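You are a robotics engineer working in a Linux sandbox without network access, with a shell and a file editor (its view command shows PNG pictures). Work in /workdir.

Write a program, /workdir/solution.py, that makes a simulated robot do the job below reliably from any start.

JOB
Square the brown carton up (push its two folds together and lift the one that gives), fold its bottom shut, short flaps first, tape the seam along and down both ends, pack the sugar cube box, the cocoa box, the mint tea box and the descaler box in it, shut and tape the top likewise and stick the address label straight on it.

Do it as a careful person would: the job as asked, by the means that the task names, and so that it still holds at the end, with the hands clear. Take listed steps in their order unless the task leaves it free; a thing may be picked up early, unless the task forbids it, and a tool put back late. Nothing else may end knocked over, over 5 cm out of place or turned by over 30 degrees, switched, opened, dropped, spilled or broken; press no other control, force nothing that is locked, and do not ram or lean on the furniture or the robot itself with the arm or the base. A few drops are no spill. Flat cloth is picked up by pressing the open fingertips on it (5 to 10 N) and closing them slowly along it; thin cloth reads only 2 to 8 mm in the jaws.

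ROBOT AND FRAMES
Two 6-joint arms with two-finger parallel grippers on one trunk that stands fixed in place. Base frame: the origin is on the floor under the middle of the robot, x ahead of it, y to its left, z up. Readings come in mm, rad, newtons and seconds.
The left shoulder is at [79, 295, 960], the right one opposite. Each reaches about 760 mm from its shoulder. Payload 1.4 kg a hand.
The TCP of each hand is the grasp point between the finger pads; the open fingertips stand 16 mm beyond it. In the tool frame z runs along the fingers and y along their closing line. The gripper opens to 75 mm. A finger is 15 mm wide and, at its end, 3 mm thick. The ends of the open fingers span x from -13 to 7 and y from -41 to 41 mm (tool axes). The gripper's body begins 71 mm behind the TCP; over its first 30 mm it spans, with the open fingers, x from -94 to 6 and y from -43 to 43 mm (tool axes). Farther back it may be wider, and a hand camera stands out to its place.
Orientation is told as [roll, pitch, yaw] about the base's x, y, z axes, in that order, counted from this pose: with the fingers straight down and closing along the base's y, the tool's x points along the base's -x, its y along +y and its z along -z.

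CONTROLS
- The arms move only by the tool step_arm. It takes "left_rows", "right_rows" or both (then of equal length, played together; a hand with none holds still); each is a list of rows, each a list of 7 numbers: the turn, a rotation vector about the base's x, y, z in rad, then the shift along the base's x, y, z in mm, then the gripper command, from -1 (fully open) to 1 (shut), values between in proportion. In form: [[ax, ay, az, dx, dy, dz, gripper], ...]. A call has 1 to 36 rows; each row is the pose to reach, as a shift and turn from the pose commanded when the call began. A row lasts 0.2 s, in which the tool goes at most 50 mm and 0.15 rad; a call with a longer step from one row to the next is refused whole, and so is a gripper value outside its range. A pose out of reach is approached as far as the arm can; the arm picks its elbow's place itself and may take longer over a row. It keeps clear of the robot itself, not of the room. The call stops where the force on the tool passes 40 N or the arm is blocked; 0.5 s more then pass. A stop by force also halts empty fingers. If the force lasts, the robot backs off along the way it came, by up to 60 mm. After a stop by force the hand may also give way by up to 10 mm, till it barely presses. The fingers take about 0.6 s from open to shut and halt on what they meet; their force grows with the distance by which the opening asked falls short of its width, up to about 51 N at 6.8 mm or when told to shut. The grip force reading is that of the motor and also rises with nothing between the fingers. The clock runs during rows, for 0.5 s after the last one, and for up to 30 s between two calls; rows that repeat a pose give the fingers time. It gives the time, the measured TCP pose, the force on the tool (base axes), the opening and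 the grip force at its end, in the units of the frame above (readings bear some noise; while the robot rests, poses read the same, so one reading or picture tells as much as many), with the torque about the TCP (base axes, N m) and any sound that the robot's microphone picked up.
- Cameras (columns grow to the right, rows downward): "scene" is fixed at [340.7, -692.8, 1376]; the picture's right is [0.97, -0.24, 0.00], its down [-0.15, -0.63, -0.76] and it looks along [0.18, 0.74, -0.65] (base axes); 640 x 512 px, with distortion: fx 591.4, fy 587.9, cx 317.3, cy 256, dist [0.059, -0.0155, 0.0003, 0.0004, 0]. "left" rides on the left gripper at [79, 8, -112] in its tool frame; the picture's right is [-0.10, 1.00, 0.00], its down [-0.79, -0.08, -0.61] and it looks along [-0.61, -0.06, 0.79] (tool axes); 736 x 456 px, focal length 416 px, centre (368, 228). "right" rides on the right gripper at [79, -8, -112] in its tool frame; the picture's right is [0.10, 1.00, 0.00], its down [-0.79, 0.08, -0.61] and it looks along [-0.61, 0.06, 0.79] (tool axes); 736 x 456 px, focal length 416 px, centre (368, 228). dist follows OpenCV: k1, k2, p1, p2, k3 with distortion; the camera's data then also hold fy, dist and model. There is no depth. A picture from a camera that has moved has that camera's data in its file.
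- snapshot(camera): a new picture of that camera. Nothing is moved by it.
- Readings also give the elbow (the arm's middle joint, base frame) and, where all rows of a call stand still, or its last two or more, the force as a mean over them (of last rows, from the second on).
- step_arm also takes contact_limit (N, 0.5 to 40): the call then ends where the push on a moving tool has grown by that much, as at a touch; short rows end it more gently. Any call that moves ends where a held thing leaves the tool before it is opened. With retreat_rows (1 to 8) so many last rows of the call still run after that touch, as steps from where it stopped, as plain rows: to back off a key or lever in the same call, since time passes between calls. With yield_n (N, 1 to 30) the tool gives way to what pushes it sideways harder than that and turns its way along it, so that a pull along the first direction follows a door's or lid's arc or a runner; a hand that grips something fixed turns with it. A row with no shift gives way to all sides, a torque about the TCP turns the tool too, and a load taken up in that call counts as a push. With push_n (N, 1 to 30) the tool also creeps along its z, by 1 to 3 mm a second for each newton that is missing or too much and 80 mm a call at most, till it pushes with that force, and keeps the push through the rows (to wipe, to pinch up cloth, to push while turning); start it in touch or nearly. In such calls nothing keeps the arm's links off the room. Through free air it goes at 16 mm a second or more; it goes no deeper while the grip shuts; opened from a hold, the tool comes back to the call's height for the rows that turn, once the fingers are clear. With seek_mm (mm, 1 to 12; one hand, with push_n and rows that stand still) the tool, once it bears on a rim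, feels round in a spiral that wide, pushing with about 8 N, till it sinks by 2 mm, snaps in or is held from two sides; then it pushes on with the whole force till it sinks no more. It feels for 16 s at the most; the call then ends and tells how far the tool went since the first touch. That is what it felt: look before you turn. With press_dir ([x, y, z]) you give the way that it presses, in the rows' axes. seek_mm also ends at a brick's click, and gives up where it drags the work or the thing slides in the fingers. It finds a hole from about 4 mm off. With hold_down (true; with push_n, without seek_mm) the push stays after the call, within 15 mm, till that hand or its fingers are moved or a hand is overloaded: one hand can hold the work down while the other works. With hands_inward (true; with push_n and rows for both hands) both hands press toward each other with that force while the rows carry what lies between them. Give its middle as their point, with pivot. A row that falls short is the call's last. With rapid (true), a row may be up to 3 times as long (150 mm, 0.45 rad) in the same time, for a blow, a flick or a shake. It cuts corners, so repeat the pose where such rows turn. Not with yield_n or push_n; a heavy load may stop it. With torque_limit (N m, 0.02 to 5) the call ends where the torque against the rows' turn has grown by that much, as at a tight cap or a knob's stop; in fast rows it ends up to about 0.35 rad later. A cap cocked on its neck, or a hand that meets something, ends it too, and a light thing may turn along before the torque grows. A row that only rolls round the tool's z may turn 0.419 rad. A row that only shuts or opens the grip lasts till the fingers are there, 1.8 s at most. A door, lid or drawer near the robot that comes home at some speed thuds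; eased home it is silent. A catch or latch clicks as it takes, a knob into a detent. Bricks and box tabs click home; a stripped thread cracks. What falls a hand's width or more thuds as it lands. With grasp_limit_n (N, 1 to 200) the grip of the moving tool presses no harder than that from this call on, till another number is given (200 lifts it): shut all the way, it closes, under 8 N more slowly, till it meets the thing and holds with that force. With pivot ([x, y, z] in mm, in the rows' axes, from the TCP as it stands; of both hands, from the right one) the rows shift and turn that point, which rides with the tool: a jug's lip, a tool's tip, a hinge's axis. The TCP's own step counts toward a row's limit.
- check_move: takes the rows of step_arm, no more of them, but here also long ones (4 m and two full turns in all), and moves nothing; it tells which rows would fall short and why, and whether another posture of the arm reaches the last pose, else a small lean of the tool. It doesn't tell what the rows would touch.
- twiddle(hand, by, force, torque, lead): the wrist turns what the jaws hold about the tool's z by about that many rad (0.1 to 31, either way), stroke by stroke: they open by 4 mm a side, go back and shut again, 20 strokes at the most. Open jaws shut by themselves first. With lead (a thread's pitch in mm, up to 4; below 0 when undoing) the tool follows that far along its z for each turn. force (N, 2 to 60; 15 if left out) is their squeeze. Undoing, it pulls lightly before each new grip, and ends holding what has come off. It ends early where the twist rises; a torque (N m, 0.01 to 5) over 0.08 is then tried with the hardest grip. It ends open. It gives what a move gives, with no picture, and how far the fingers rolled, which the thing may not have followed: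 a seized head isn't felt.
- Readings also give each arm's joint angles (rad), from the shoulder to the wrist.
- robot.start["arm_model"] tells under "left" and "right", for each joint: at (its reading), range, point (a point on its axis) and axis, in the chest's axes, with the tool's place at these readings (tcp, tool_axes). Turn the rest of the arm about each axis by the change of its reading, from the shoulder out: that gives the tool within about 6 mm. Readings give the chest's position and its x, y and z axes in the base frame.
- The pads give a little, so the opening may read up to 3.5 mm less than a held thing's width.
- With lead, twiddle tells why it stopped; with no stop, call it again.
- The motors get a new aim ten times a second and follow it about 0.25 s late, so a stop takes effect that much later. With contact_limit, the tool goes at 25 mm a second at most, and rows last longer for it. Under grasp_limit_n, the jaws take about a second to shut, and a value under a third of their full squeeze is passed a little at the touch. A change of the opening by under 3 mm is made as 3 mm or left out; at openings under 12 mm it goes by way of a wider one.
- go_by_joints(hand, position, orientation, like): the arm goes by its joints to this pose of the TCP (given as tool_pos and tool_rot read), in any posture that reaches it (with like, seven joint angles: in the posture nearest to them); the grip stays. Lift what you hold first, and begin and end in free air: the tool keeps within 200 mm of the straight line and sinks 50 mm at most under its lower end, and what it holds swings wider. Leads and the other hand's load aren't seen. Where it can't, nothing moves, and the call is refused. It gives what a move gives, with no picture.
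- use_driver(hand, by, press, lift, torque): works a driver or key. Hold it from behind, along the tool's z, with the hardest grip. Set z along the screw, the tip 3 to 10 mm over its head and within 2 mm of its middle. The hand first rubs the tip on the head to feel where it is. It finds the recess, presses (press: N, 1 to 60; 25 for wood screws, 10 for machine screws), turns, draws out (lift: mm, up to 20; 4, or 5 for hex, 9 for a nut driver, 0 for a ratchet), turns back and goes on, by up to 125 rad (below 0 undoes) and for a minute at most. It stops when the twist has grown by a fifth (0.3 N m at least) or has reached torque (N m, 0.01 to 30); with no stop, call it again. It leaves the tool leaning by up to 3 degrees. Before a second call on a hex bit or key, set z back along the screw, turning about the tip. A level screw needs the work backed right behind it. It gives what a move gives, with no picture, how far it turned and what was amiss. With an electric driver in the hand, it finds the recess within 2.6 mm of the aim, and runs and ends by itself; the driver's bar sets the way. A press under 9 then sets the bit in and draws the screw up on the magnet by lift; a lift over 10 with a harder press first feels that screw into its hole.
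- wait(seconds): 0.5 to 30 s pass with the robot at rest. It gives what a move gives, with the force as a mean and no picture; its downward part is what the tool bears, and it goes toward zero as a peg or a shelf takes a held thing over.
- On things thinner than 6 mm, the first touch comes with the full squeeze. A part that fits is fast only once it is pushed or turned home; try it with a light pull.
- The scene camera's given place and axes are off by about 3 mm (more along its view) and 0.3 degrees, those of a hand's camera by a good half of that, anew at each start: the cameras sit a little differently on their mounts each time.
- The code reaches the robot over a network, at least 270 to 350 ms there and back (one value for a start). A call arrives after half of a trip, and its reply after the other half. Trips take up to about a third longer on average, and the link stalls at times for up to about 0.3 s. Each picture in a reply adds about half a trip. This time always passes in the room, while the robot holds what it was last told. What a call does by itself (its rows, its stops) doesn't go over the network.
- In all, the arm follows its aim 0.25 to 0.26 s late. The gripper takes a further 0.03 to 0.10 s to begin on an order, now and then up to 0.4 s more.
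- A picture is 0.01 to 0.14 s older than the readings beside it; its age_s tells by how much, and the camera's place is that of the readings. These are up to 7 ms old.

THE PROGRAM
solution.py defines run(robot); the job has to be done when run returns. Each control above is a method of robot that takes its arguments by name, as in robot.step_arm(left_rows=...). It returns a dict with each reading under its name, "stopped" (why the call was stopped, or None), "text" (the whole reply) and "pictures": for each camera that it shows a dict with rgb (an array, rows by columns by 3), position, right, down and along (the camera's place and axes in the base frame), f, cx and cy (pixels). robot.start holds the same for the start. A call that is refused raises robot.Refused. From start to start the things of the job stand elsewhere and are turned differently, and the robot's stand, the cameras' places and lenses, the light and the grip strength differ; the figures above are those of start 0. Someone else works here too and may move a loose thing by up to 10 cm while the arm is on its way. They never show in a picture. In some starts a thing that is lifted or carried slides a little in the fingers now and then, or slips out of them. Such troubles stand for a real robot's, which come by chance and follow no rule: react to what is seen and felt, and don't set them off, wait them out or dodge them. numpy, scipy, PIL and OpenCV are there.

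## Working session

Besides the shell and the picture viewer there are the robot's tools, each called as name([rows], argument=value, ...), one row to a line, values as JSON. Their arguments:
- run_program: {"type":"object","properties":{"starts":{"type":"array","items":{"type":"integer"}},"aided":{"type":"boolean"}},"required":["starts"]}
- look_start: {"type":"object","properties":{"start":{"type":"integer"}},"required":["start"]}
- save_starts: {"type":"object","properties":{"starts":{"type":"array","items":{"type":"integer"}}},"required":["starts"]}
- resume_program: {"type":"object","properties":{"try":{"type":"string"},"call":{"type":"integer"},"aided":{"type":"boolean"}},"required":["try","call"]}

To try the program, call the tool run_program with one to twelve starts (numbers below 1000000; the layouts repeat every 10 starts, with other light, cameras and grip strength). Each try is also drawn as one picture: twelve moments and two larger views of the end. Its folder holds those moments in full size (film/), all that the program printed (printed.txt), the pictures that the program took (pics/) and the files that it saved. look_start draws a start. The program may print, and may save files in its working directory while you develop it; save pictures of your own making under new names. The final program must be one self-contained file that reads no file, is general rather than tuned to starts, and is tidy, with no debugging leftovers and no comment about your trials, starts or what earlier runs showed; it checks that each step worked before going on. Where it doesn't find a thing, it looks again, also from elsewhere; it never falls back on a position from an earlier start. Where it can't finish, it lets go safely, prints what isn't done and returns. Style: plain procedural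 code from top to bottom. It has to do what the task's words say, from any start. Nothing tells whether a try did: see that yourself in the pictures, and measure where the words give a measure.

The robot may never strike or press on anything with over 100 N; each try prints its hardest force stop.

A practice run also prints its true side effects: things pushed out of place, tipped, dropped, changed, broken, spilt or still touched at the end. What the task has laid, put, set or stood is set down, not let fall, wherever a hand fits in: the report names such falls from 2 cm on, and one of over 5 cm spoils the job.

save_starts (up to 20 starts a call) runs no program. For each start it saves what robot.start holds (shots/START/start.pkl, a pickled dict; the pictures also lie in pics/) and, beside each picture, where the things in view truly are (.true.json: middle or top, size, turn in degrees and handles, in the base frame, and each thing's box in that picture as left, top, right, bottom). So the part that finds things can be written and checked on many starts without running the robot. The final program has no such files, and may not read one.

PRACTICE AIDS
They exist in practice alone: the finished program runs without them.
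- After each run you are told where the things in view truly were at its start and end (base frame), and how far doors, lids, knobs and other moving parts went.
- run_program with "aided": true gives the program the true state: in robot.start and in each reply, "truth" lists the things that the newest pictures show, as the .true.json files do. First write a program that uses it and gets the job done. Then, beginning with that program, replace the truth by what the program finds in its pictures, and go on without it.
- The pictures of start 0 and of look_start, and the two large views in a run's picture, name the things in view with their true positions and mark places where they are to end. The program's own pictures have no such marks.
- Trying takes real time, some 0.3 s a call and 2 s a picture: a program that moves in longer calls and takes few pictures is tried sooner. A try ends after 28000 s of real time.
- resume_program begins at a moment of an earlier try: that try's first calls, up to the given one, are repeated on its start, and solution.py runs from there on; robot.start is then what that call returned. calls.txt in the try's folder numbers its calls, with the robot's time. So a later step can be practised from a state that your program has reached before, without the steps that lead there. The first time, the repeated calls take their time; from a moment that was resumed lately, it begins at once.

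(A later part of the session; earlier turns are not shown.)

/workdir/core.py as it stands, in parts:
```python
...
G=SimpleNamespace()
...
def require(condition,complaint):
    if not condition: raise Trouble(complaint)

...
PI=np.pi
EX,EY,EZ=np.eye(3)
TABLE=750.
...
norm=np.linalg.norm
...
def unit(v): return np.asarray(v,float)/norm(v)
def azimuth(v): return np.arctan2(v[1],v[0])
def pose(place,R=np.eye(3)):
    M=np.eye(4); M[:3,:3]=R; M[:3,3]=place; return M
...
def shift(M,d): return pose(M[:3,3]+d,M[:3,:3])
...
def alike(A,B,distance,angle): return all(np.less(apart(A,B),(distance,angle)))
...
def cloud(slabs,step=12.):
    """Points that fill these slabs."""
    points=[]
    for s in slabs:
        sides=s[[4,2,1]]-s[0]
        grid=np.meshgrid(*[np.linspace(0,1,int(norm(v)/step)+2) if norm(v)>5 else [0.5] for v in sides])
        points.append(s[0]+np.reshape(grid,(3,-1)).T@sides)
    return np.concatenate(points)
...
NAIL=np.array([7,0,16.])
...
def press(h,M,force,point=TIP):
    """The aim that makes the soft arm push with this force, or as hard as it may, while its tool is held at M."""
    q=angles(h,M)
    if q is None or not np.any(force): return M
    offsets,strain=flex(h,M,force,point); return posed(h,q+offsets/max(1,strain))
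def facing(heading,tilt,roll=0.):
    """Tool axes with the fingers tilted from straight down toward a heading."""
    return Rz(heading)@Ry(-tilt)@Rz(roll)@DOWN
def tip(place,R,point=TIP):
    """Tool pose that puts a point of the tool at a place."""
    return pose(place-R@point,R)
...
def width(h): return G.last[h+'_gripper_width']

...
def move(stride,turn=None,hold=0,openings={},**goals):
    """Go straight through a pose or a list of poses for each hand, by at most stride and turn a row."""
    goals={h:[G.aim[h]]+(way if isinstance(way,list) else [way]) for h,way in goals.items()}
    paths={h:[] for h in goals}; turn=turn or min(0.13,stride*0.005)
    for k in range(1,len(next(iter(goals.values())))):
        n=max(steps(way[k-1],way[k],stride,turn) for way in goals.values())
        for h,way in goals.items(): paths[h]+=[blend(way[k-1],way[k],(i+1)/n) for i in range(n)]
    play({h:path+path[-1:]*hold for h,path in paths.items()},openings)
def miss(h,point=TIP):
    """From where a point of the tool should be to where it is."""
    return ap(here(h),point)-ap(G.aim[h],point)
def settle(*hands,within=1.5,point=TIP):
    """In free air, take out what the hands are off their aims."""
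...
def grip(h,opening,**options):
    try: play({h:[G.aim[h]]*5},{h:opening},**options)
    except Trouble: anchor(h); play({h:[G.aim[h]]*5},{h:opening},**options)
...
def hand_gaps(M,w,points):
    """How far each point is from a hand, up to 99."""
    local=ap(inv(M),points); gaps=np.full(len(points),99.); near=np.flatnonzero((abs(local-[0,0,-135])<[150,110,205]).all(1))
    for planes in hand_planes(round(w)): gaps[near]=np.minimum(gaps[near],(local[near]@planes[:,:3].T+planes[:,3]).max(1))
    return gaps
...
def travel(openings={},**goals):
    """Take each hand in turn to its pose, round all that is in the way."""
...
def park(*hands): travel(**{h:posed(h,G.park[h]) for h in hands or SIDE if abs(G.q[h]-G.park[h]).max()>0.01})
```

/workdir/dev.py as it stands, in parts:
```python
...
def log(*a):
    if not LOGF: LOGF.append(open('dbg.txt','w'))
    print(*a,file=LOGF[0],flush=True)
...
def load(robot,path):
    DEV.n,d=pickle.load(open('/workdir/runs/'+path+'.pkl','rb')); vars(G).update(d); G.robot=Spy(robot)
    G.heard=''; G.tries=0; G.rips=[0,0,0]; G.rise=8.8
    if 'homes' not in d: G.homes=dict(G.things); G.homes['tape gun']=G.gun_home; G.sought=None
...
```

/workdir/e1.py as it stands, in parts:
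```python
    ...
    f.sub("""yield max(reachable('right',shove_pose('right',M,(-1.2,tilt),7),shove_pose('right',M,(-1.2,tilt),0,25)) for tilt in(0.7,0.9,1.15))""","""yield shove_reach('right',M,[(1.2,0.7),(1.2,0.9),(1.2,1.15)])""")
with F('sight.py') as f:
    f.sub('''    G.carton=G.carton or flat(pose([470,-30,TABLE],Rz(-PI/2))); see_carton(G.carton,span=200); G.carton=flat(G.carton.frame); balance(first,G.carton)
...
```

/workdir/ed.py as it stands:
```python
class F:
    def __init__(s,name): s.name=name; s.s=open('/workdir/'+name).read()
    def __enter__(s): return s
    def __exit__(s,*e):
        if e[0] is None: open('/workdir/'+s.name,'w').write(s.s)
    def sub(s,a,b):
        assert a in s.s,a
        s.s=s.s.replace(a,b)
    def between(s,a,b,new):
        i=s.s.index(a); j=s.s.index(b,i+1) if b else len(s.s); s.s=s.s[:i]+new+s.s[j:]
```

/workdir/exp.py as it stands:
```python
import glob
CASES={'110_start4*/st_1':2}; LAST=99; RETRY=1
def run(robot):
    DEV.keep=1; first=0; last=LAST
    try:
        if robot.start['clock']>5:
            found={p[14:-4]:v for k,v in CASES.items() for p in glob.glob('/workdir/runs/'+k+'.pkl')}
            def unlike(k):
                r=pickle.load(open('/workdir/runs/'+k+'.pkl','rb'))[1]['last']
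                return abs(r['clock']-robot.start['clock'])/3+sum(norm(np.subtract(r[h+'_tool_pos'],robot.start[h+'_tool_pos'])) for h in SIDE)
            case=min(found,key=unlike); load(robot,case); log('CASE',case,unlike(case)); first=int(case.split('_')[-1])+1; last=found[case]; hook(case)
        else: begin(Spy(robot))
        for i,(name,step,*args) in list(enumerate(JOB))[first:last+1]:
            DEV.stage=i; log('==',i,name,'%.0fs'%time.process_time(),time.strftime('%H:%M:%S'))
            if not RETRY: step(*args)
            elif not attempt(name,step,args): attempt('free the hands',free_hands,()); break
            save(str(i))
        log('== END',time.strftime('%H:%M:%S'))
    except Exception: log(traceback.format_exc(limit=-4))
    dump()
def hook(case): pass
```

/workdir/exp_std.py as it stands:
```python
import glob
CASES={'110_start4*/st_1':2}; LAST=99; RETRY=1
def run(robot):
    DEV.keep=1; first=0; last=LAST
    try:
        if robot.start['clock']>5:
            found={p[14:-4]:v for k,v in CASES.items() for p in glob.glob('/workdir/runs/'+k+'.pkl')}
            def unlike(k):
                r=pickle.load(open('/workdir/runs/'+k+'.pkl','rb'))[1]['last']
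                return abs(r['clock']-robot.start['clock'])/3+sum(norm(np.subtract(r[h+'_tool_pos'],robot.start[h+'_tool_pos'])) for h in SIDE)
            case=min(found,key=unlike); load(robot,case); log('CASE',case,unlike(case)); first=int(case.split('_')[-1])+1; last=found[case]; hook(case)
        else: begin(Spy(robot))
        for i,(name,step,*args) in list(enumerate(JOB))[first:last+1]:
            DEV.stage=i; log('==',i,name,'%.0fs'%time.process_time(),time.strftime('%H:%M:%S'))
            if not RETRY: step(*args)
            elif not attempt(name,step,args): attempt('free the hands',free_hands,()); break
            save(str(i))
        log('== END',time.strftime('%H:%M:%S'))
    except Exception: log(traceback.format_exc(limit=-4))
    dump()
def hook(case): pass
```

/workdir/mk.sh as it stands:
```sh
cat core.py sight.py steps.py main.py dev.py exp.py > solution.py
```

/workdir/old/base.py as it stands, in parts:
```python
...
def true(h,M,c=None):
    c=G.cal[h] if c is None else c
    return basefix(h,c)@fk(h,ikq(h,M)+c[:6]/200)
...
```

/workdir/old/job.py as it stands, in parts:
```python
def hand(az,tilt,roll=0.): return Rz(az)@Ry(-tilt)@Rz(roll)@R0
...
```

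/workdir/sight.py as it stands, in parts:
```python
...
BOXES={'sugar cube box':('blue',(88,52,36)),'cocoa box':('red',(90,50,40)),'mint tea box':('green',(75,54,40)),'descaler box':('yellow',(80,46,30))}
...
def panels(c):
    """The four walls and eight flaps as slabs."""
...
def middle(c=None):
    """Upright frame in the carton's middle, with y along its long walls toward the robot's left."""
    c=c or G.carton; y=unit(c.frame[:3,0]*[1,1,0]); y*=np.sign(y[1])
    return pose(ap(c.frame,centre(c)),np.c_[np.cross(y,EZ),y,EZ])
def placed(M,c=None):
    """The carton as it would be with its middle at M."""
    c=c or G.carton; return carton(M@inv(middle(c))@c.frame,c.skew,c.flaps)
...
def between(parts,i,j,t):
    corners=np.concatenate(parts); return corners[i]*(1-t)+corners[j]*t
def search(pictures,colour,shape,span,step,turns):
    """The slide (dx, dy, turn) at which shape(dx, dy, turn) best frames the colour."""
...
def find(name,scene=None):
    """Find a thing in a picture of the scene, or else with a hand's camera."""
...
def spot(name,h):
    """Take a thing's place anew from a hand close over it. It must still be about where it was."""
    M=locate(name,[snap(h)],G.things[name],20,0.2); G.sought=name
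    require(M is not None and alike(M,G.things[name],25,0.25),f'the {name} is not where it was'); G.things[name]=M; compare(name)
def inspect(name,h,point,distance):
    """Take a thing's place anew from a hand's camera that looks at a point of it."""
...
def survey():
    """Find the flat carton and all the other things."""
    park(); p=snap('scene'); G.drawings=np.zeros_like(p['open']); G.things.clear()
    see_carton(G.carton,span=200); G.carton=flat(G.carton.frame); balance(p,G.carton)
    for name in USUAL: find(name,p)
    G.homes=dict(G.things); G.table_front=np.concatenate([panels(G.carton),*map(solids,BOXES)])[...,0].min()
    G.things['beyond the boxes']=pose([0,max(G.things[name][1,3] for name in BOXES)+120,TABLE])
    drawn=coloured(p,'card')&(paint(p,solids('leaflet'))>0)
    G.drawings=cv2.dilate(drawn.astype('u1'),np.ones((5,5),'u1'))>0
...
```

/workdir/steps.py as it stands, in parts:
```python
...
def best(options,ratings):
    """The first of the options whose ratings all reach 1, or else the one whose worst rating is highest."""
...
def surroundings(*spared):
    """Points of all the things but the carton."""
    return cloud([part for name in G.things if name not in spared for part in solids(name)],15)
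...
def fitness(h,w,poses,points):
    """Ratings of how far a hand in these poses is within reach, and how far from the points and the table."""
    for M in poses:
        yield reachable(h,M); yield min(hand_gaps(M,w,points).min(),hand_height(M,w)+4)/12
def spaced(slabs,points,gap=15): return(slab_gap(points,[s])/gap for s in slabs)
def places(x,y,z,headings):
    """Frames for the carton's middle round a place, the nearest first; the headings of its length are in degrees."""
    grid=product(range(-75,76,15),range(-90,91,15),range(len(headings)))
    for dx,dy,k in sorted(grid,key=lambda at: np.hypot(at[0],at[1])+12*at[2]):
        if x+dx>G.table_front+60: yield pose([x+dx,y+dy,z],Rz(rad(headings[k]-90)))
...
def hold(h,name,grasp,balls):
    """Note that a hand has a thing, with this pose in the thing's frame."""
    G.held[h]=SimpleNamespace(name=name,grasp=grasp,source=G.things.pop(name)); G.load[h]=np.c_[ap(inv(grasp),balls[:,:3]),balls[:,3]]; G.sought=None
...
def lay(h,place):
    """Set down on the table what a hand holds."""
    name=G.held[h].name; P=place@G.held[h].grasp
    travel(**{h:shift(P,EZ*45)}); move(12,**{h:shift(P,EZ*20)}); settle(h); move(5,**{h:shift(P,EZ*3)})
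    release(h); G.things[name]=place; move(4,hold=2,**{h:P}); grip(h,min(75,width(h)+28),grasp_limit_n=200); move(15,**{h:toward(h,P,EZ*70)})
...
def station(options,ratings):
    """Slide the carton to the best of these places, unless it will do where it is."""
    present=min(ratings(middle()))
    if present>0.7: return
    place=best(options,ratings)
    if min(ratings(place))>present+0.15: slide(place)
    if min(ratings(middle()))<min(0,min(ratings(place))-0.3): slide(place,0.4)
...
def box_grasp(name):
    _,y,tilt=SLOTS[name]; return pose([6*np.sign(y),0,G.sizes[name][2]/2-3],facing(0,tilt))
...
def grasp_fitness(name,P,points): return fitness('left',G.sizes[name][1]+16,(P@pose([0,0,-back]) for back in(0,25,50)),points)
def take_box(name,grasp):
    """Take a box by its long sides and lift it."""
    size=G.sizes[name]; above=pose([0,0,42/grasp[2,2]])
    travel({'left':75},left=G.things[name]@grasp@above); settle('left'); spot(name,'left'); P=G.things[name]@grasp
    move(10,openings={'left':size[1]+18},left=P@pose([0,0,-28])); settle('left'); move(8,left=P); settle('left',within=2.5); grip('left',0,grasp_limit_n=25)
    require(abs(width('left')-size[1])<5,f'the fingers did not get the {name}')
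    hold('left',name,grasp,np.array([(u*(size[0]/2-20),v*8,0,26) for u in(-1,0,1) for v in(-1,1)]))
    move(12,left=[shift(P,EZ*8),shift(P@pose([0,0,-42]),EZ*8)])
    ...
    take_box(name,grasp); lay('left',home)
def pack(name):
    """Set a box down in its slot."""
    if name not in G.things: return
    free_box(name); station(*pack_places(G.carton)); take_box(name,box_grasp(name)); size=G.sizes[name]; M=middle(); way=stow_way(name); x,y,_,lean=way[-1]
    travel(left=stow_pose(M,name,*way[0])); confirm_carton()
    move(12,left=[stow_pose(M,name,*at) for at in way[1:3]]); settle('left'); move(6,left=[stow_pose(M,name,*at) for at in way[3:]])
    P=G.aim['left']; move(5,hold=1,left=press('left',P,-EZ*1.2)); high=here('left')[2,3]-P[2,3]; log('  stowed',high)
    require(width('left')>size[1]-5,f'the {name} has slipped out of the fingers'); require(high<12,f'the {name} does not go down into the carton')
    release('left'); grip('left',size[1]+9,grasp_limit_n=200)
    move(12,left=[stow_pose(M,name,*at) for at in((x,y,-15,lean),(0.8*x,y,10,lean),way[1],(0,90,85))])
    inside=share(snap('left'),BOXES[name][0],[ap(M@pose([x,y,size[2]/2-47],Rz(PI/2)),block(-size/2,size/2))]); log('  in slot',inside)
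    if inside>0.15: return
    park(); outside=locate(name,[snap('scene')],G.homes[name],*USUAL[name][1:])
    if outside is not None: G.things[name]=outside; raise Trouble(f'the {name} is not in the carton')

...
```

View /workdir/runs/155_start90/film.png

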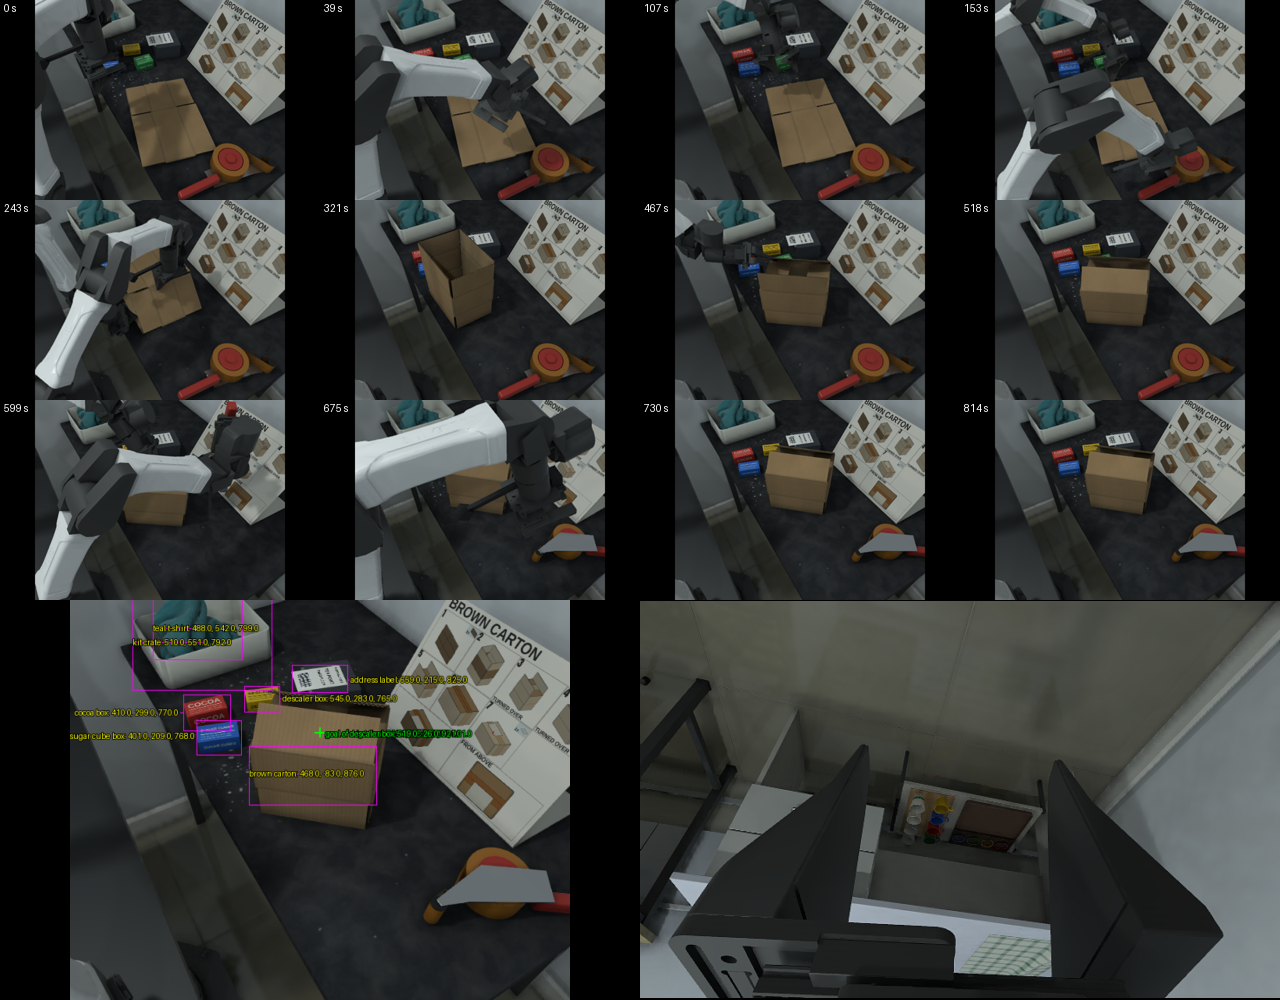

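```bash
cd /workdir; awk '/== 16 /{f=1} f' runs/155_start106/dbg.txt | grep -v -e fold_lean -e 'best of rated 1.00' -e 'lack 0' -e "carton \['" -e "label" | tr -s ' ' | cut -c1-190 | head -70; for d in runs/15[0-5]_start*; do n=$(grep -c "  touch" $d/dbg.txt); m=$(grep -c "  straddle" $d/dbg.txt); [ $n -ne $m ] && echo $d $n $m; done
```

```text
== 16 pack the descaler box 96s 16:14:51
#432 t=1155 L [464.5 286.2 818.9] e=[-0.2 -0.4 -0.1] F=[-0.3 -0.3 2.1] w=74.9; 
 locate descaler box ['left'] [-33.5 29.5 0.1] seen 0.56 agree 0.00 fill 0.00 doubt 58.3
TROUBLE the descaler box is not where it was [('pack', 1281), ('take_box', 1261), ('spot', 594)]
#434 t=1156 L [461.8 286.2 817. ] e=[-2.8 -0. -1.9] F=[1.8 0.4 0.3] w=74.9; 
#435 t=1158 L [443.9 287.3 857.1] e=[-3.1 -1.5 -3.2] F=[ 4.9 -1.7 -2.4] w=74.9; 
 route left 0 1 lack 3 
#436 t=1161 L [ 247.5 517.9 1006.8] e=[-1. -1.8 -0.6] F=[2.3 2.8 0.3] w=74.9; 
 SEE carton [415. -40. 804.] 142 sk 88 [ 90 90 90 90 1 -50 -1 -73] err [ 8.2 -4.6 1.6] -0.1 true sk 88 [ 90 90 90 90 1 -50 0 -73] tilt 0
 locate descaler box ['scene'] [-31.4 87.7 0. ] seen 1.00 agree 1.00 fill 1.00 doubt 0.9
 SEE descaler box [457. 371. 765.] -7 err [ 9.9 -4.2 0. ] -0.9
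 locate descaler box ['scene'] [0. 0. 0.] seen 1.00 agree 1.00 fill 1.00 doubt 0.9
 SEE descaler box [457. 371. 765.] -7 err [ 9.9 -4.1 0. ] -0.9
 best of rated -0.61 @2 free_box.<locals>.<lambda>
#439 t=1167 L [443.3 390.4 828.3] e=[-1.1 19.1 9.4] F=[-2.5 3.4 6.1] w=74.9; 
#440 t=1168 L [443.4 388.7 826.9] e=[-1. 17.4 7.9] F=[-7.8 5.4 10.8] w=74.9; 
#441 t=1169 L [444.1 388.4 826.6] e=[-0.4 17.4 7.5] F=[-9.2 5.9 13.8] w=74.9; 
#442 t=1170 L [444.3 388.5 826.2] e=[-0.3 17.7 7.1] F=[-7.7 5.5 16.7] w=74.9; 
 locate descaler box ['left'] [-0.4 -2.8 0. ] seen 0.87 agree 1.00 fill 0.96 doubt 0.3
 SEE descaler box [457. 368. 765.] -7 err [ 9.8 -7. 0. ] -0.8
#444 t=1172 L [445. 393.8 823.6] e=[-4.1 27.3 19.8] F=[-12.6 5. 22.9] w=64.6; 
#445 t=1174 L [445. 394.4 823.2] e=[-4. 27.9 19.4] F=[-10.2 2.6 27.5] w=64.6; 
#446 t=1175 L [446.2 393.6 823.1] e=[-2.6 27.2 19.4] F=[-9.3 2.6 27.3] w=64.6; 
#447 t=1176 L [446.1 394. 823.4] e=[-2.7 27.5 19.7] F=[-7.2 1. 27.3] w=64.6; 
#448 t=1177 L [439.2 399.5 825.8] e=[-18.4 34.8 48.7] F=[1.6 0.2 2.1] w=63.8; ['stops so far: 1, the hardest at 40 N', 'stopped in row 4 (left hand): the force on the tool passed its limit a
TROUBLE a move was cut short (stopped in row 4 (left hand): the force on the tool passed its limit at 40 N (the readings are from after the stop); the commanded pose is now the measured one)
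#449 t=1178 L [441.7 399.9 826.7] e=[2.7 0.3 0.9] F=[-0.9 -0.5 -1.1] w=63.8; ['stops so far: 1, the hardest at 40 N']
#450 t=1180 L [441.7 399.5 826.2] e=[-0.2 -0.4 -0.6] F=[-3.6 -0.5 0.9] w=63.8; ['stops so far: 1, the hardest at 40 N']
#451 t=1181 L [429.3 392.2 866.9] e=[-1.3 -0. -2.7] F=[ 0.8 0.8 -1.6] w=63.8; ['stops so far: 1, the hardest at 40 N']
#452 t=1184 L [ 248.3 519.5 1007.3] e=[-0.1 -0.2 -0.1] F=[-1.8 0. -1.7] w=63.8; ['stops so far: 1, the hardest at 40 N']
 SEE carton [415. -40. 804.] 142 sk 88 [ 90 90 90 90 1 -50 -1 -73] err [ 8.2 -4.6 1.6] -0.1 true sk 88 [ 90 90 90 90 1 -50 0 -73] tilt 0
 locate descaler box ['scene'] [ 0.4 2.8 -0. ] seen 1.00 agree 1.00 fill 0.97 doubt 0.9
 SEE descaler box [457. 371. 765.] -7 err [ 9.9 -4.1 0. ] -0.9
 locate descaler box ['scene'] [ 0. -0. 0.] seen 1.00 agree 1.00 fill 0.97 doubt 0.9
 SEE descaler box [457. 371. 765.] -7 err [ 9.9 -4.1 0. ] -0.9
 best of rated -0.61 @2 free_box.<locals>.<lambda>
#455 t=1190 L [440.2 385.9 829.4] e=[-4.4 14.4 10.3] F=[-5.1 3.1 6.6] w=74.9; ['stops so far: 1, the hardest at 40 N']
#456 t=1191 L [440.8 385.5 828.1] e=[-3.8 14. 9. ] F=[-7.9 4.4 12.2] w=74.9; ['stops so far: 1, the hardest at 40 N']
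#457 t=1192 L [440.7 385.2 827.2] e=[-3.9 13.9 8.1] F=[-10.2 4.2 16.4] w=74.9; ['stops so far: 1, the hardest at 40 N']
#458 t=1193 L [440.8 385.6 826.4] e=[-3.9 14.5 7.3] F=[-13.3 2.8 19.5] w=74.9; ['stops so far: 1, the hardest at 40 N']
 locate descaler box ['left'] [-1.6 -1.2 0. ] seen 1.00 agree 1.00 fill 0.94 doubt 0.3
 SEE descaler box [456. 370. 765.] -7 err [ 8.4 -5.5 0. ] -0.6
#460 t=1195 L [443.5 387.9 823.1] e=[-4.2 19.2 19.3] F=[-15.4 0.9 26.3] w=64.2; ['stops so far: 1, the hardest at 40 N']
#461 t=1196 L [443.6 388.5 823.8] e=[-4.1 19.8 20. ] F=[-10.7 1.9 26.7] w=64.2; ['stops so far: 1, the hardest at 40 N']
#462 t=1198 L [443.1 388.4 823.4] e=[-4.6 19.8 19.6] F=[-8.1 1.2 28.5] w=64.2; ['stops so far: 1, the hardest at 40 N']
#463 t=1199 L [443.8 388.6 822.6] e=[-3.9 19.9 18.8] F=[-9.3 0.1 29.4] w=64.2; ['stops so far: 1, the hardest at 40 N']
#464 t=1200 L [437.9 393.1 826.7] e=[-18.4 25.9 49.6] F=[2.7 0.3 2.2] w=63.8; ['stops so far: 2, the hardest at 42 N', 'stopped in row 4 (left hand): the force on the tool passed its limit a
TROUBLE a move was cut short (stopped in row 4 (left hand): the force on the tool passed its limit at 42 N (the readings are from after the stop); the commanded pose is now the measured one)
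#465 t=1201 L [440.3 393.4 826.9] e=[2.5 0.3 0.2] F=[ 1.1 -0.1 -0.1] w=63.8; ['stops so far: 2, the hardest at 42 N']
#466 t=1202 L [439.7 392.9 827. ] e=[-0.7 -0.6 -0. ] F=[-7.5 -0.5 -0.4] w=63.8; ['stops so far: 2, the hardest at 42 N']
#467 t=1204 L [426.9 388.3 867. ] e=[-1.9 0.1 -3.2] F=[ 0.6 1.4 -2.5] w=63.8; ['stops so far: 2, the hardest at 42 N']
#468 t=1207 L [ 250.5 519.8 1007.2] e=[ 2. 0.1 -0.2] F=[-1. -3.4 -4.1] w=63.8; ['stops so far: 2, the hardest at 42 N']
 SEE carton [415. -40. 804.] 142 sk 88 [ 90 90 90 90 1 -50 -1 -72] err [ 8.2 -4.7 1.6] -0.0 true sk 88 [ 90 90 90 90 1 -50 0 -72] tilt 0
 locate descaler box ['scene'] [ 1.6 1.1 -0. ] seen 1.00 agree 1.00 fill 0.97 doubt 0.9
 SEE descaler box [457. 371. 765.] -7 err [ 9.9 -4.2 0. ] -1.0
 locate descaler box ['scene'] [-0. -0. 0.] seen 1.00 agree 1.00 fill 0.97 doubt 0.9
 SEE descaler box [457. 371. 765.] -7 err [ 9.9 -4.3 0. ] -1.0
 best of rated -0.61 @2 free_box.<locals>.<lambda>
#471 t=1213 L [444. 382.4 823.9] e=[-0.5 10.7 4.9] F=[0.3 4.2 3.7] w=74.9; ['stops so far: 2, the hardest at 42 N']
#472 t=1214 L [445.2 381.2 819.8] e=[0.8 9.4 0.8] F=[-4.9 3.4 3.7] w=74.9; ['stops so far: 2, the hardest at 42 N']
#473 t=1215 L [446.7 373.5 818.4] e=[ 2.3 1.4 -0.5] F=[-5.4 4. 2.3] w=74.9; ['stops so far: 2, the hardest at 42 N']
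#474 t=1216 L [446.5 372.4 818.8] e=[ 2.1 0.1 -0.2] F=[-4.4 2.1 1.9] w=74.9; ['stops so far: 2, the hardest at 42 N']
 locate descaler box ['left'] [-1.2 0.1 0. ] seen 0.97 agree 1.00 fill 0.89 doubt 0.3
 SEE descaler box [456. 371. 765.] -7 err [ 8.7 -4.3 0. ] -0.5
#476 t=1218 L [449.6 372.2 805.9] e=[1.7 0.5 2.2] F=[-4. 3.7 4.9] w=64.2; ['stops so far: 2, the hardest at 42 N']
#477 t=1220 L [449.8 372.3 804.9] e=[1.9 0.7 1.2] F=[0.4 5.2 4.7] w=64.2; ['stops so far: 2, the hardest at 42 N']
#478 t=1221 L [448.8 371.8 802.8] e=[ 0.8 0.1 -0.9] F=[-2. 4.3 5.8] w=64.2; ['stops so far: 2, the hardest at 42 N']
#479 t=1222 L [455.1 371.9 777.6] e=[-1.2 1.2 0.6] F=[-3.7 3.9 4.6] w=64.2; ['stops so far: 2, the hardest at 42 N']
#480 t=1229 L [457. 369.7 777.8] e=[ 0.9 -1. 0.9] F=[-3.7 3.1 4.8] w=51.7; ['stops so far: 2, the hardest at 42 N']
TROUBLE the fingers did not get the descaler box [('pack', 1281), ('free_box', 1277), ('take_box', 1263)]
```

View /workdir/runs/155_start106/film.png

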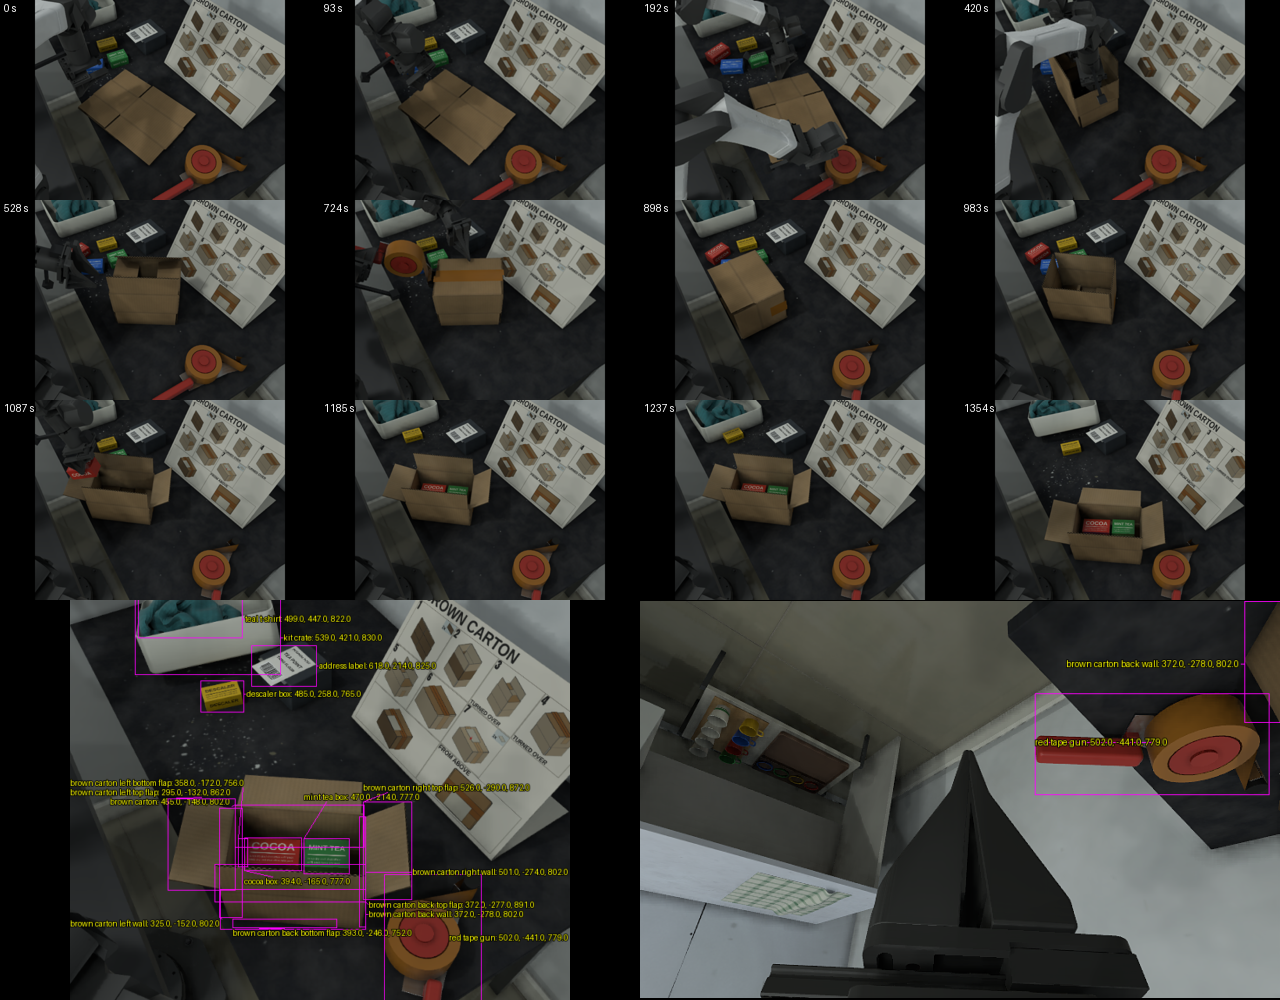

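```bash
cd /workdir; sed -n '/^def pin_pose/,/^def overbend/p' steps.py | grep -n -A26 "def skid"; sed -n '/^def facing/,/^def reading/p' core.py; sed -n '/^def play/,/^def hand_planes/p' core.py; grep -n "TIP\b.*=\|NAIL.*=" core.py | head -3
```

```text
71:def skid_spot(h,M): return ap(M,[0,SIDE[h]*95,0])*[1,1,0]+EZ*(TABLE+3*CARD)
72:def skid_pose(h,M,z=0.,force=(0,0,0)): return press(h,tip(skid_spot(h,M)+EZ*z,facing(-0.6*SIDE[h],0.5),NAIL),force,NAIL)
73:def skid(M,N):
74-    """Press the fingertips on the flat carton and slide it."""
75-    down=-EZ*6; pull={h:unit(skid_spot(h,N)-skid_spot(h,M))*3.3 for h in SIDE}
76-    travel({'left':30,'right':30},**{h:toward(h,skid_pose(h,M),EZ*50) for h in SIDE}); confirm_carton()
77-    move(12,**{h:skid_pose(h,M,10) for h in SIDE}); settle('left','right'); move(6,hold=1,**{h:[skid_pose(h,M),skid_pose(h,M,0,down)] for h in SIDE})
78-    move(8,hold=1,**{h:[skid_pose(h,blend(M,N,t),0,down+pull[h]) for t in np.linspace(0,1,6)] for h in SIDE})
79-    move(8,**{h:[skid_pose(h,N,0,down),skid_pose(h,N),toward(h,skid_pose(h,N),EZ*50)] for h in SIDE})
80-def lift_fold(goal,force):
81-    """Push the two folds together, lift the one that gives, and take the opening carton to the goal."""
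82-    expect(*[carton(frame,rad(31),np.zeros(8)) for frame in(goal,G.carton.frame)]); both,high=take_folds(goal)
83-    def lifted(lift,force): return both(0,255-lift**2/500,high+lift,force,force*lift/360)
84-    def opened(skew,force,gone,under):
85-        at=np.array([107+150*np.cos(rad(skew)),1+150*np.sin(rad(skew))-under]); return both(gone,*at,*force*unit(at+[105,0]))
86-    move(12,hold=1,**lifted(0,force)); span=check_folds(328); move(5,hold=1,**lifted(42,force)); check_folds(322)
87-    move(10,**ways([opened(25,10,0,4),opened(35,7,0,5)]))
88-    if check_folds(315)>span+4:
89-        move(8,**ways(lifted(*at) for at in((42,6),(0,5),(0,0)))); leave_folds(G.carton.frame); G.rise+=1; log('  FLAT')
90-    else:
91-        for stage in((45,6,.3,6),(55,6,1,7),(70,5,1,10),(84,5,1,14)): move(10,**opened(*stage))
92-        move(12,**ways(opened(skew,force,1,under) for skew,force,under in((65,2,10),(50,1,8),(38,0,6),(32,0,3)))); leave_folds(goal)
93-    review(*G.outcomes,G.carton,flat(goal))
94-def open_folds():
95-    """Slide the flat carton to where both hands can get at its folds, and open it."""
96-    goal=square_place(); points=surroundings(); force=19
97-    def pushable(M):
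98-        C=placed(M).frame; yield from spaced(panels(placed(M)),points,8)
99-        for h,(lean,rating) in zip(SIDE,fold_leans(C,goal,points)):
def facing(heading,tilt,roll=0.):
    """Tool axes with the fingers tilted from straight down toward a heading."""
    return Rz(heading)@Ry(-tilt)@Rz(roll)@DOWN
def tip(place,R,point=TIP):
    """Tool pose that puts a point of the tool at a place."""
    return pose(place-R@point,R)
def touch(place,normal,R):
    """Tool pose whose shut fingertips just reach a surface."""
    m=abs(R.T@normal); return tip(place+normal*(m[0]*10+m[1]*3.3),R)
def reading(h): return pose(G.last[h+'_tool_pos'],Rotation.from_euler('xyz',G.last[h+'_tool_rot']).as_matrix()@DOWN)
def play(paths,openings={},**options):
    """Send the hands through these poses, one a row, with these openings."""
    rows={h:[] for h in paths}; sent=dict(G.sent); count=len(next(iter(paths.values())))
    widths={h:np.broadcast_to(openings.get(h,G.opening[h]),count) for h in paths}
    for i in range(count):
        new={h:command(h,path[i]) for h,path in paths.items()}; n=max(steps(sent[h],new[h],48,0.145) for h in paths)
        for h in paths:
            rows[h]+=[(blend(sent[h],new[h],(j+1)/n),widths[h][i]) for j in range(n)]; G.aim[h]=paths[h][i]
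        sent.update(new)
    for i in range(0,len(next(iter(rows.values()))),36):
        call={}
        for h in paths:
            A=G.sent[h]; part=rows[h][i:i+36]; G.sent[h],G.opening[h]=part[-1]
            call[h+'_rows']=[np.r_[rotvec(M[:3,:3]@A[:3,:3].T),M[:3,3]-A[:3,3],1-w/37.5].round(5).tolist() for M,w in part]
        G.last=G.robot.step_arm(**call,**options); G.heard+=G.last['text'].partition('heard:')[2].partition('\n')[0]
        if G.last['stopped'] or 'out of reach' in G.last['text']:
            for h in paths: forget_aim(h); G.adrift.add(h)
            raise Trouble(f"a move was cut short ({G.last['stopped'] or 'out of reach'})")
def listen():
    """The sounds that have been heard since this was last asked."""
    sounds,G.heard=G.heard,''; return sounds
def anchor(h):
    """Make the arm's aim known again after a move that was cut short."""
    M=forward(h,G.q[h]); turn=Rotation.from_matrix(M[:3,:3]@DOWN).as_euler('xyz'); G.adrift.discard(h)
    try: G.last=G.robot.go_by_joints(hand=h,position=M[:3,3].tolist(),orientation=turn.tolist())
    except G.robot.Refused: return
    G.sent[h]=M; G.lag[h]=np.zeros(6); G.trim[h]=np.zeros(6)
def move(stride,turn=None,hold=0,openings={},**goals):
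    """Go straight through a pose or a list of poses for each hand, by at most stride and turn a row."""
    goals={h:[G.aim[h]]+(way if isinstance(way,list) else [way]) for h,way in goals.items()}
    paths={h:[] for h in goals}; turn=turn or min(0.13,stride*0.005)
    for k in range(1,len(next(iter(goals.values())))):
        n=max(steps(way[k-1],way[k],stride,turn) for way in goals.values())
        for h,way in goals.items(): paths[h]+=[blend(way[k-1],way[k],(i+1)/n) for i in range(n)]
    play({h:path+path[-1:]*hold for h,path in paths.items()},openings)
def miss(h,point=TIP):
    """From where a point of the tool should be to where it is."""
    return ap(here(h),point)-ap(G.aim[h],point)
def settle(*hands,within=1.5,point=TIP):
    """In free air, take out what the hands are off their aims."""
    for _ in range(3):
        off=[h for h in hands if norm(miss(h,point))>within or apart(here(h),G.aim[h])[1]>within*0.012]
        if not off: return
        for h in off:
            error=G.q[h]-joints(h); lag=np.where(abs(error)>0.003,np.sign(error)*FRICTION,G.lag[h]); onward=lag*G.lag[h]>0
            G.trim[h]=np.clip(G.trim[h]+np.where(onward,error,error/2),-0.06,0.06); G.lag[h]=np.where(onward,G.lag[h],lag*0.6)
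        play({h:[G.aim[h]]*2 for h in off})
def grip(h,opening,**options):
    try: play({h:[G.aim[h]]*5},{h:opening},**options)
    except Trouble: anchor(h); play({h:[G.aim[h]]*5},{h:opening},**options)
def wait(seconds): G.last=G.robot.wait(seconds=seconds)

#### Keeping clear
FINGER=np.array([(7,0,16),(-13,0,16),(7,3.5,16),(-13,3.5,16),(7,0,-71),(7,23,-62),(7,23,-71),(7,6,-8),(-62,0,-48),(-62,0,-71),(-62,23,-62),(-62,23,-71)],float)
HAND_BALLS=np.array([(-3,0,0,12),(-22,0,-42,36),(-44,0,-85,62),(-44,0,-150,38),(-44,0,-205,42),(80,0,-114,28),(30,0,-158,14)],float)
def hand_parts(w):
    """Convex pieces of a hand that is open by w: fingers, their slides, body, motor, camera, bracket and wrist."""
    parts=[FINGER*[1,s,1]+[0,s*w/2,0] for s in(1,-1)]
    for s in(1,-1): parts+=[block((-96,s*w/2,-72),(-36,s*(w/2+24),-50)),block((-36,s*(w/2+23),-80),(8,s*(w/2-39),-62))]
    parts+=[block((-94,-43,-101),(6,43,-71)),block((-76,-32,-240),(-12,32,-100)),block((62,-24,-132),(98,24,-96))]
    return parts+[slab(np.array([-12,-6,-198]),(82,0,65),(0,12,0),(0,0,16)),block((-84,-45,-290),(-4,45,-200))]
@lru_cache(None)
def hand_planes(w): return [np.unique(ConvexHull(part).equations.round(4),axis=0) for part in hand_parts(w)]
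89:TIP=np.array([-3,0,16.])
90:NAIL=np.array([7,0,16.])
```

```bash
cd /workdir; python3 - <<'E'
import json,glob
for k in range(200,210):
    d=json.load(open(f'shots/{k}/pics/000_scene.true.json')); d=d if isinstance(d,list) else d.get('things',d)
    T={t['name']:t for t in d}
    c=T.get('kit crate'); b=[T[n]['centre'][:2] for n in T if n.endswith(' box')]
    print(k,c and (c['centre'],c.get('size')),max(p[1] for p in b),[n for n in T if 'carton' not in n and 'box' not in n])
E
grep -h "SEE .* box" runs/1[45]*_start*/dbg.txt | wc -l; for d in runs/1[45]*_start*; do grep -H -m1 "free_box" $d/dbg.txt | grep -v TROUBLE | cut -c1-90; done
```

```text
200 None 299.0 ['address label']
201 None 333.0 ['address label']
202 None 344.0 ['address label', 'label feeder']
203 None 269.0 ['address label']
204 None 244.0 ['address label']
205 None 264.0 ['address label']
206 None 291.0 ['address label']
207 ([510.0, 501.0, 792.0], [290.0, 220.0, 85.0]) 240.0 ['address label', 'teal t-shirt', 'kit crate']
208 None 369.0 ['address label', 'teal t-shirt', 'label feeder']
209 ([460.0, 551.0, 792.0], [290.0, 220.0, 85.0]) 302.0 ['address label', 'teal t-shirt', 'kit crate']
585
runs/142_start67/dbg.txt:  best of rated 1.00 @2 free_box.<locals>.<lambda>
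runs/153_start82/dbg.txt:  best of rated 1.00 @1 free_box.<locals>.<lambda>
runs/154_start95/dbg.txt:  best of rated 1.00 @1 free_box.<locals>.<lambda>
runs/154_start96/dbg.txt:  best of rated 1.00 @2 free_box.<locals>.<lambda>
runs/155_start106/dbg.txt:  best of rated -0.61 @2 free_box.<locals>.<lambda>grep: runs/140_start51/dbg.txt: No such file or directory
grep: runs/141_start51/dbg.txt: No such file or directory
grep: runs/144_start69/dbg.txt: No such file or directory
```

```bash
cd /workdir; cat > e2.py <<'E'
from ed import F
with F('steps.py') as f:
    f.between('def take_box(name,grasp):','def pack(name):','''def arrive(h,**options):
    """Settle a hand where nothing ought to hold it up."""
    require(norm(miss(h))<16,f'something is in the way of the {h} hand'); settle(h,**options)
    require(norm(miss(h))<8,f'something is in the way of the {h} hand')
def take_box(name,grasp):
    """Take a box by its long sides and lift it."""
    size=G.sizes[name]; above=pose([0,0,42/grasp[2,2]])
    travel({'left':75},left=G.things[name]@grasp@above); arrive('left'); spot(name,'left'); P=G.things[name]@grasp
    move(10,openings={'left':size[1]+18},left=P@pose([0,0,-28])); arrive('left'); move(8,left=P); arrive('left',within=2.5); grip('left',0,grasp_limit_n=25)
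    require(abs(width('left')-size[1])<5,f'the fingers did not get the {name}')
    hold('left',name,grasp,np.array([(u*(size[0]/2-20),v*8,0,26) for u in(-1,0,1) for v in(-1,1)]))
    move(12,left=[shift(P,EZ*8),shift(P@pose([0,0,-42]),EZ*8)])
def make_way(poses,w):
    """Slide the carton away from these poses of the left hand."""
    M=middle(); points=surroundings()
    def ratings(N):
        walls=panels(placed(N)); yield from spaced(walls,points,10); yield min(hand_gaps(P,w,cloud(walls,20)).min() for P in poses)/15
    station(places(M[0,3]+20,M[1,3]-40,M[2,3],np.degrees(azimuth(M[:3,1]))+np.array([0,12,-12])),ratings)
def draw_box(name):
    """Press the fingertips on a box and slide it toward where it first stood."""
    others=surroundings(name); way=(G.homes[name]-G.things[name])[:3,3]; down=-EZ*5; pull=unit(way)*3
    def at(R,t,z=0.,force=(0,0,0)):
        B=G.things[name]; return press('left',tip(B[:3,3]+way*t-unit(way)*5+EZ*(G.sizes[name][2]/2+z),B[:3,:3]@R,NAIL),force,NAIL)
    def poses(R): return [at(R,t,z) for t in(0,1) for z in(0,70)]
    R=best([facing(heading,tilt) for tilt in(0.4,0.6,0.2) for heading in(PI/2,-PI/2,0,PI)],lambda R: fitness('left',20,poses(R),others))
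    make_way(poses(R),20); inspect(name,'left',[0,0,0],220); log('  draw',way,R[:,2])
    travel({'left':20},left=at(R,0,70)); move(12,left=at(R,0,14)); arrive('left'); move(6,hold=1,left=[at(R,0),at(R,0,0,down)])
    move(6,hold=1,left=[at(R,t,0,down+pull) for t in np.linspace(0,1,6)]); move(8,left=[at(R,1,0,down),at(R,1),at(R,1,70)])
    park(); G.things[name]=shift(G.things[name],way); find(name)
def spare_grasp(name):
    """The grasp that has most room on a box both where it is and where it first stood, and its rating."""
    others=surroundings(name); ways=sorted(product(np.arange(-0.3,0.8,0.15),(0,PI),range(-30,31,15)),key=lambda way: abs(way[0]-0.15)+way[1]+abs(way[2])/60)
    def ratings(grasp): return(rating for A in(G.things[name],G.homes[name]) for rating in grasp_fitness(name,A@grasp,others))
    grasp=best([pose([along,0,G.sizes[name][2]/2-3],facing(heading,tilt)) for tilt,heading,along in ways],ratings)
    return grasp,min(ratings(grasp))
def free_box(name):
    """Where the hand has no room to take a box as its slot needs it, bring it back to where it first stood."""
    home=G.homes[name]
    if not alike(G.things[name],home,20,PI) and(G.tries>2 or spare_grasp(name)[1]<0.4): draw_box(name)
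    place=G.things[name]; points=np.r_[surroundings(name),cloud(panels(G.carton))]
    if alike(place,home,15,0.2) or min(grasp_fitness(name,place@box_grasp(name),points))>0.3: return
    grasp,_=spare_grasp(name); make_way([place@grasp@pose([0,0,-back]) for back in(0,50)],75)
    take_box(name,grasp); lay('left',home)
''')
with F('sight.py') as f:
    f.sub("for name in BOXES)+120,TABLE])","for name in BOXES)+95,TABLE])")
E
python3 e2.py; grep SAVED runs/155_start106/dbg.txt | tail -2; sed -n '/^def hand_gaps/,/^def hand_height/p' core.py; sed -n '/^def obstacles/,/^def park/p' core.py; python3 - <<'E'
import re,glob
import numpy as np
# misses of the left hand while taking boxes
a=[]
for f in glob.glob('runs/15[345]_start*/dbg.txt'):
    on=False
    for l in open(f):
        if l.startswith('== '): on='pack' in l
        if on and l.startswith('#') and ' L ' in l and 'R [' not in l:
            m=re.search(r'L \[(.*?)\] e=\[(.*?)\].*w=([\d.]+)',l); p=np.array(m[1].split(),float); e=np.array(m[2].split(),float)
            if float(m[3])>63 and p[2]<840 and p[1]>100: a.append((np.linalg.norm(e),f[5:18]))
a.sort(reverse=True); print(len(a),[(round(x),f) for x,f in a if '106' not in f][:12])
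E
```

```text
SAVED 14 call 411
SAVED 15 call 431
def hand_gaps(M,w,points):
    """How far each point is from a hand, up to 99."""
    local=ap(inv(M),points); gaps=np.full(len(points),99.); near=np.flatnonzero((abs(local-[0,0,-135])<[150,110,205]).all(1))
    for planes in hand_planes(round(w)): gaps[near]=np.minimum(gaps[near],(local[near]@planes[:,:3].T+planes[:,3]).max(1))
    return gaps
def hand_height(M,w):
def obstacles():
    """Points of all that the arms must keep clear of, and where each thing's points begin."""
    groups=[cloud(solids(name),15) for name in G.things]+[cloud([block((x-29,-y,z-100),(x-25,y,z-25)) for x,y,z in TRUNK],25)]
    if G.carton: groups.append(cloud(panels(G.carton)))
    return np.concatenate(groups),np.cumsum([0]+[len(g) for g in groups[:-1]])
def clearances(h,q,w,things):
    """Distances of an arm and its load from each thing, from the table and from the other arm."""
    points,first=things; M=posed(h,q); load=carried(h,M); balls=np.r_[links(h,q),load]
    gaps=np.minimum((cdist(points,balls[:,:3])-balls[:,3]).min(1),hand_gaps(M,w,points))
    height=(load[:,2]-load[:,3]-TABLE+5).min(initial=hand_height(M,w))
    own=arm_balls(h,q,w); other=arm_balls(OTHER[h],G.q[OTHER[h]],width(OTHER[h]))
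    return np.r_[np.minimum.reduceat(gaps,first),height,balls_gap(own,other)]
def route(h,goal,w):
    """Joint angles to pass through on the way to a pose, by a lazy search over lifted and backed-off postures."""
    things=obstacles(); ends=[G.q[h],angles(h,goal)]; given=[clearances(h,q,w,things) for q in ends]
    def lack(q):
        """By how much a posture comes too near to something; near the ends of the way, their own gaps must do."""
        need=np.minimum(28,np.min([gaps+50*abs(q-end).max() for gaps,end in zip(given,ends)],0))-3
        return (need-clearances(h,q,w,things)).max()
    def toll(a,b):
        worst=0.
        for q in np.linspace(a,b,int(abs(a-b).max()/0.04)+2)[1:]:
            worst=max(worst,lack(q))
            if worst>25: return 100.
        return (worst/7)**2
    if toll(*ends)<0.05: return np.array(ends)
    random=np.random.default_rng(G.tries); stops=[]
    for t,up in product((0.25,0.5,0.75),(60,120,190)): stops+=[shift(M,EZ*up) for M in(blend(G.aim[h],goal,t),posed(h,ends[0]*(1-t)+ends[1]*t))]
    for M in(G.aim[h],goal):
        inward=unit((shoulder(h)-M[:3,3])*[1,1,0])
        for back,up,near in((40,0,0),(90,0,0),(0,50,0),(0,110,0),(0,180,0),(50,60,0),(80,130,0),(0,80,60),(0,160,80)):
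            stops.append(shift(M,-M[:3,2]*back+EZ*up+inward*near))
    for _ in range(70):
        place=random.uniform([250,-80,930],[520,420,1130])*[1,SIDE[h],1]
        stops.append(pose(place,facing(*random.uniform([-1.2,0,-1.2],[0.4,1.2,1.2])*[SIDE[h],1,1])))
    nodes=np.array(ends+[q for q in(angles(h,M) for M in stops if room(h,M)>0.06) if lack(q)<3])
    cost=cdist(nodes,nodes,'chebyshev')+0.05; known=np.zeros(cost.shape,bool)
    while True:
        onward=dijkstra(cost+1e3*~known*(known.sum()>700),indices=1,return_predecessors=True)[1]; way=[0]
        while way[-1]!=1: way.append(onward[way[-1]])
        new=[edge for edge in zip(way,way[1:]) if not known[edge]]
        if not new: break
        i,j=new[-1 if 1 in new[-1] else 0]; known[i,j]=known[j,i]=True; cost[i,j]=cost[j,i]=cost[i,j]+toll(nodes[i],nodes[j])
    log('  route',h,len(way)-2,known.sum()//2,'lack %.0f'%(7*max(toll(nodes[i],nodes[j]) for i,j in zip(way,way[1:]))**.5),worst_lack(h,nodes[way],w,things,given,ends))
    require(max(toll(nodes[i],nodes[j]) for i,j in zip(way,way[1:]))<13,f'the {h} arm has no free way'); return nodes[way]
def travel(openings={},**goals):
    """Take each hand in turn to its pose, round all that is in the way."""
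    for h,M in goals.items():
        require(room(h,M)>0,f'a pose is out of reach of the {h} arm')
        if h in G.adrift: anchor(h)
        opening=openings.get(h,G.opening[h]); way=route(h,M,max(width(h),opening)); path=[]
        for a,b in zip(way,way[1:]):
            leg=[posed(h,a),posed(h,b)]
            while max(steps(A,B,42,0.13) for A,B in zip(leg,leg[1:]))>1:
                leg=[posed(h,q) for q in np.linspace(a,b,len(leg)+1+len(leg)//6)]
            path+=leg[1:]+leg[-1:]
        half=len(path)//2; path+=path[-1:]*max(0,4-half)
        play({h:path},{h:[G.opening[h]]*half+[opening]*(len(path)-half)})
def park(*hands): travel(**{h:posed(h,G.park[h]) for h in hands or SIDE if abs(G.q[h]-G.park[h]).max()>0.01})
935 [(14, '154_start95/d'), (12, '154_start93/d'), (10, '154_start98/d'), (10, '153_start87/d'), (10, '153_start86/d'), (10, '155_start102/'), (10, '155_start108/'), (9, '155_start91/d'), (9, '153_start83/d'), (9, '153_start85/d'), (9, '154_start92/d'), (8, '153_start86/d')]
```

```bash
cd /workdir; python3 - <<'E'
from ed import F
with F('steps.py') as f: f.sub("require(norm(miss(h))<16,","require(norm(miss(h))<20,")
E
sed -e "s/^CASES=.*/CASES={'155_start106\/st_15':16}; LAST=99; RETRY=1/" -e "s/^def hook.*/def hook(case): G.things['beyond the boxes'][1,3]-=25/" exp_std.py > exp.py; sh mk.sh; python3 -m py_compile solution.py
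```

```text
(no output)
```

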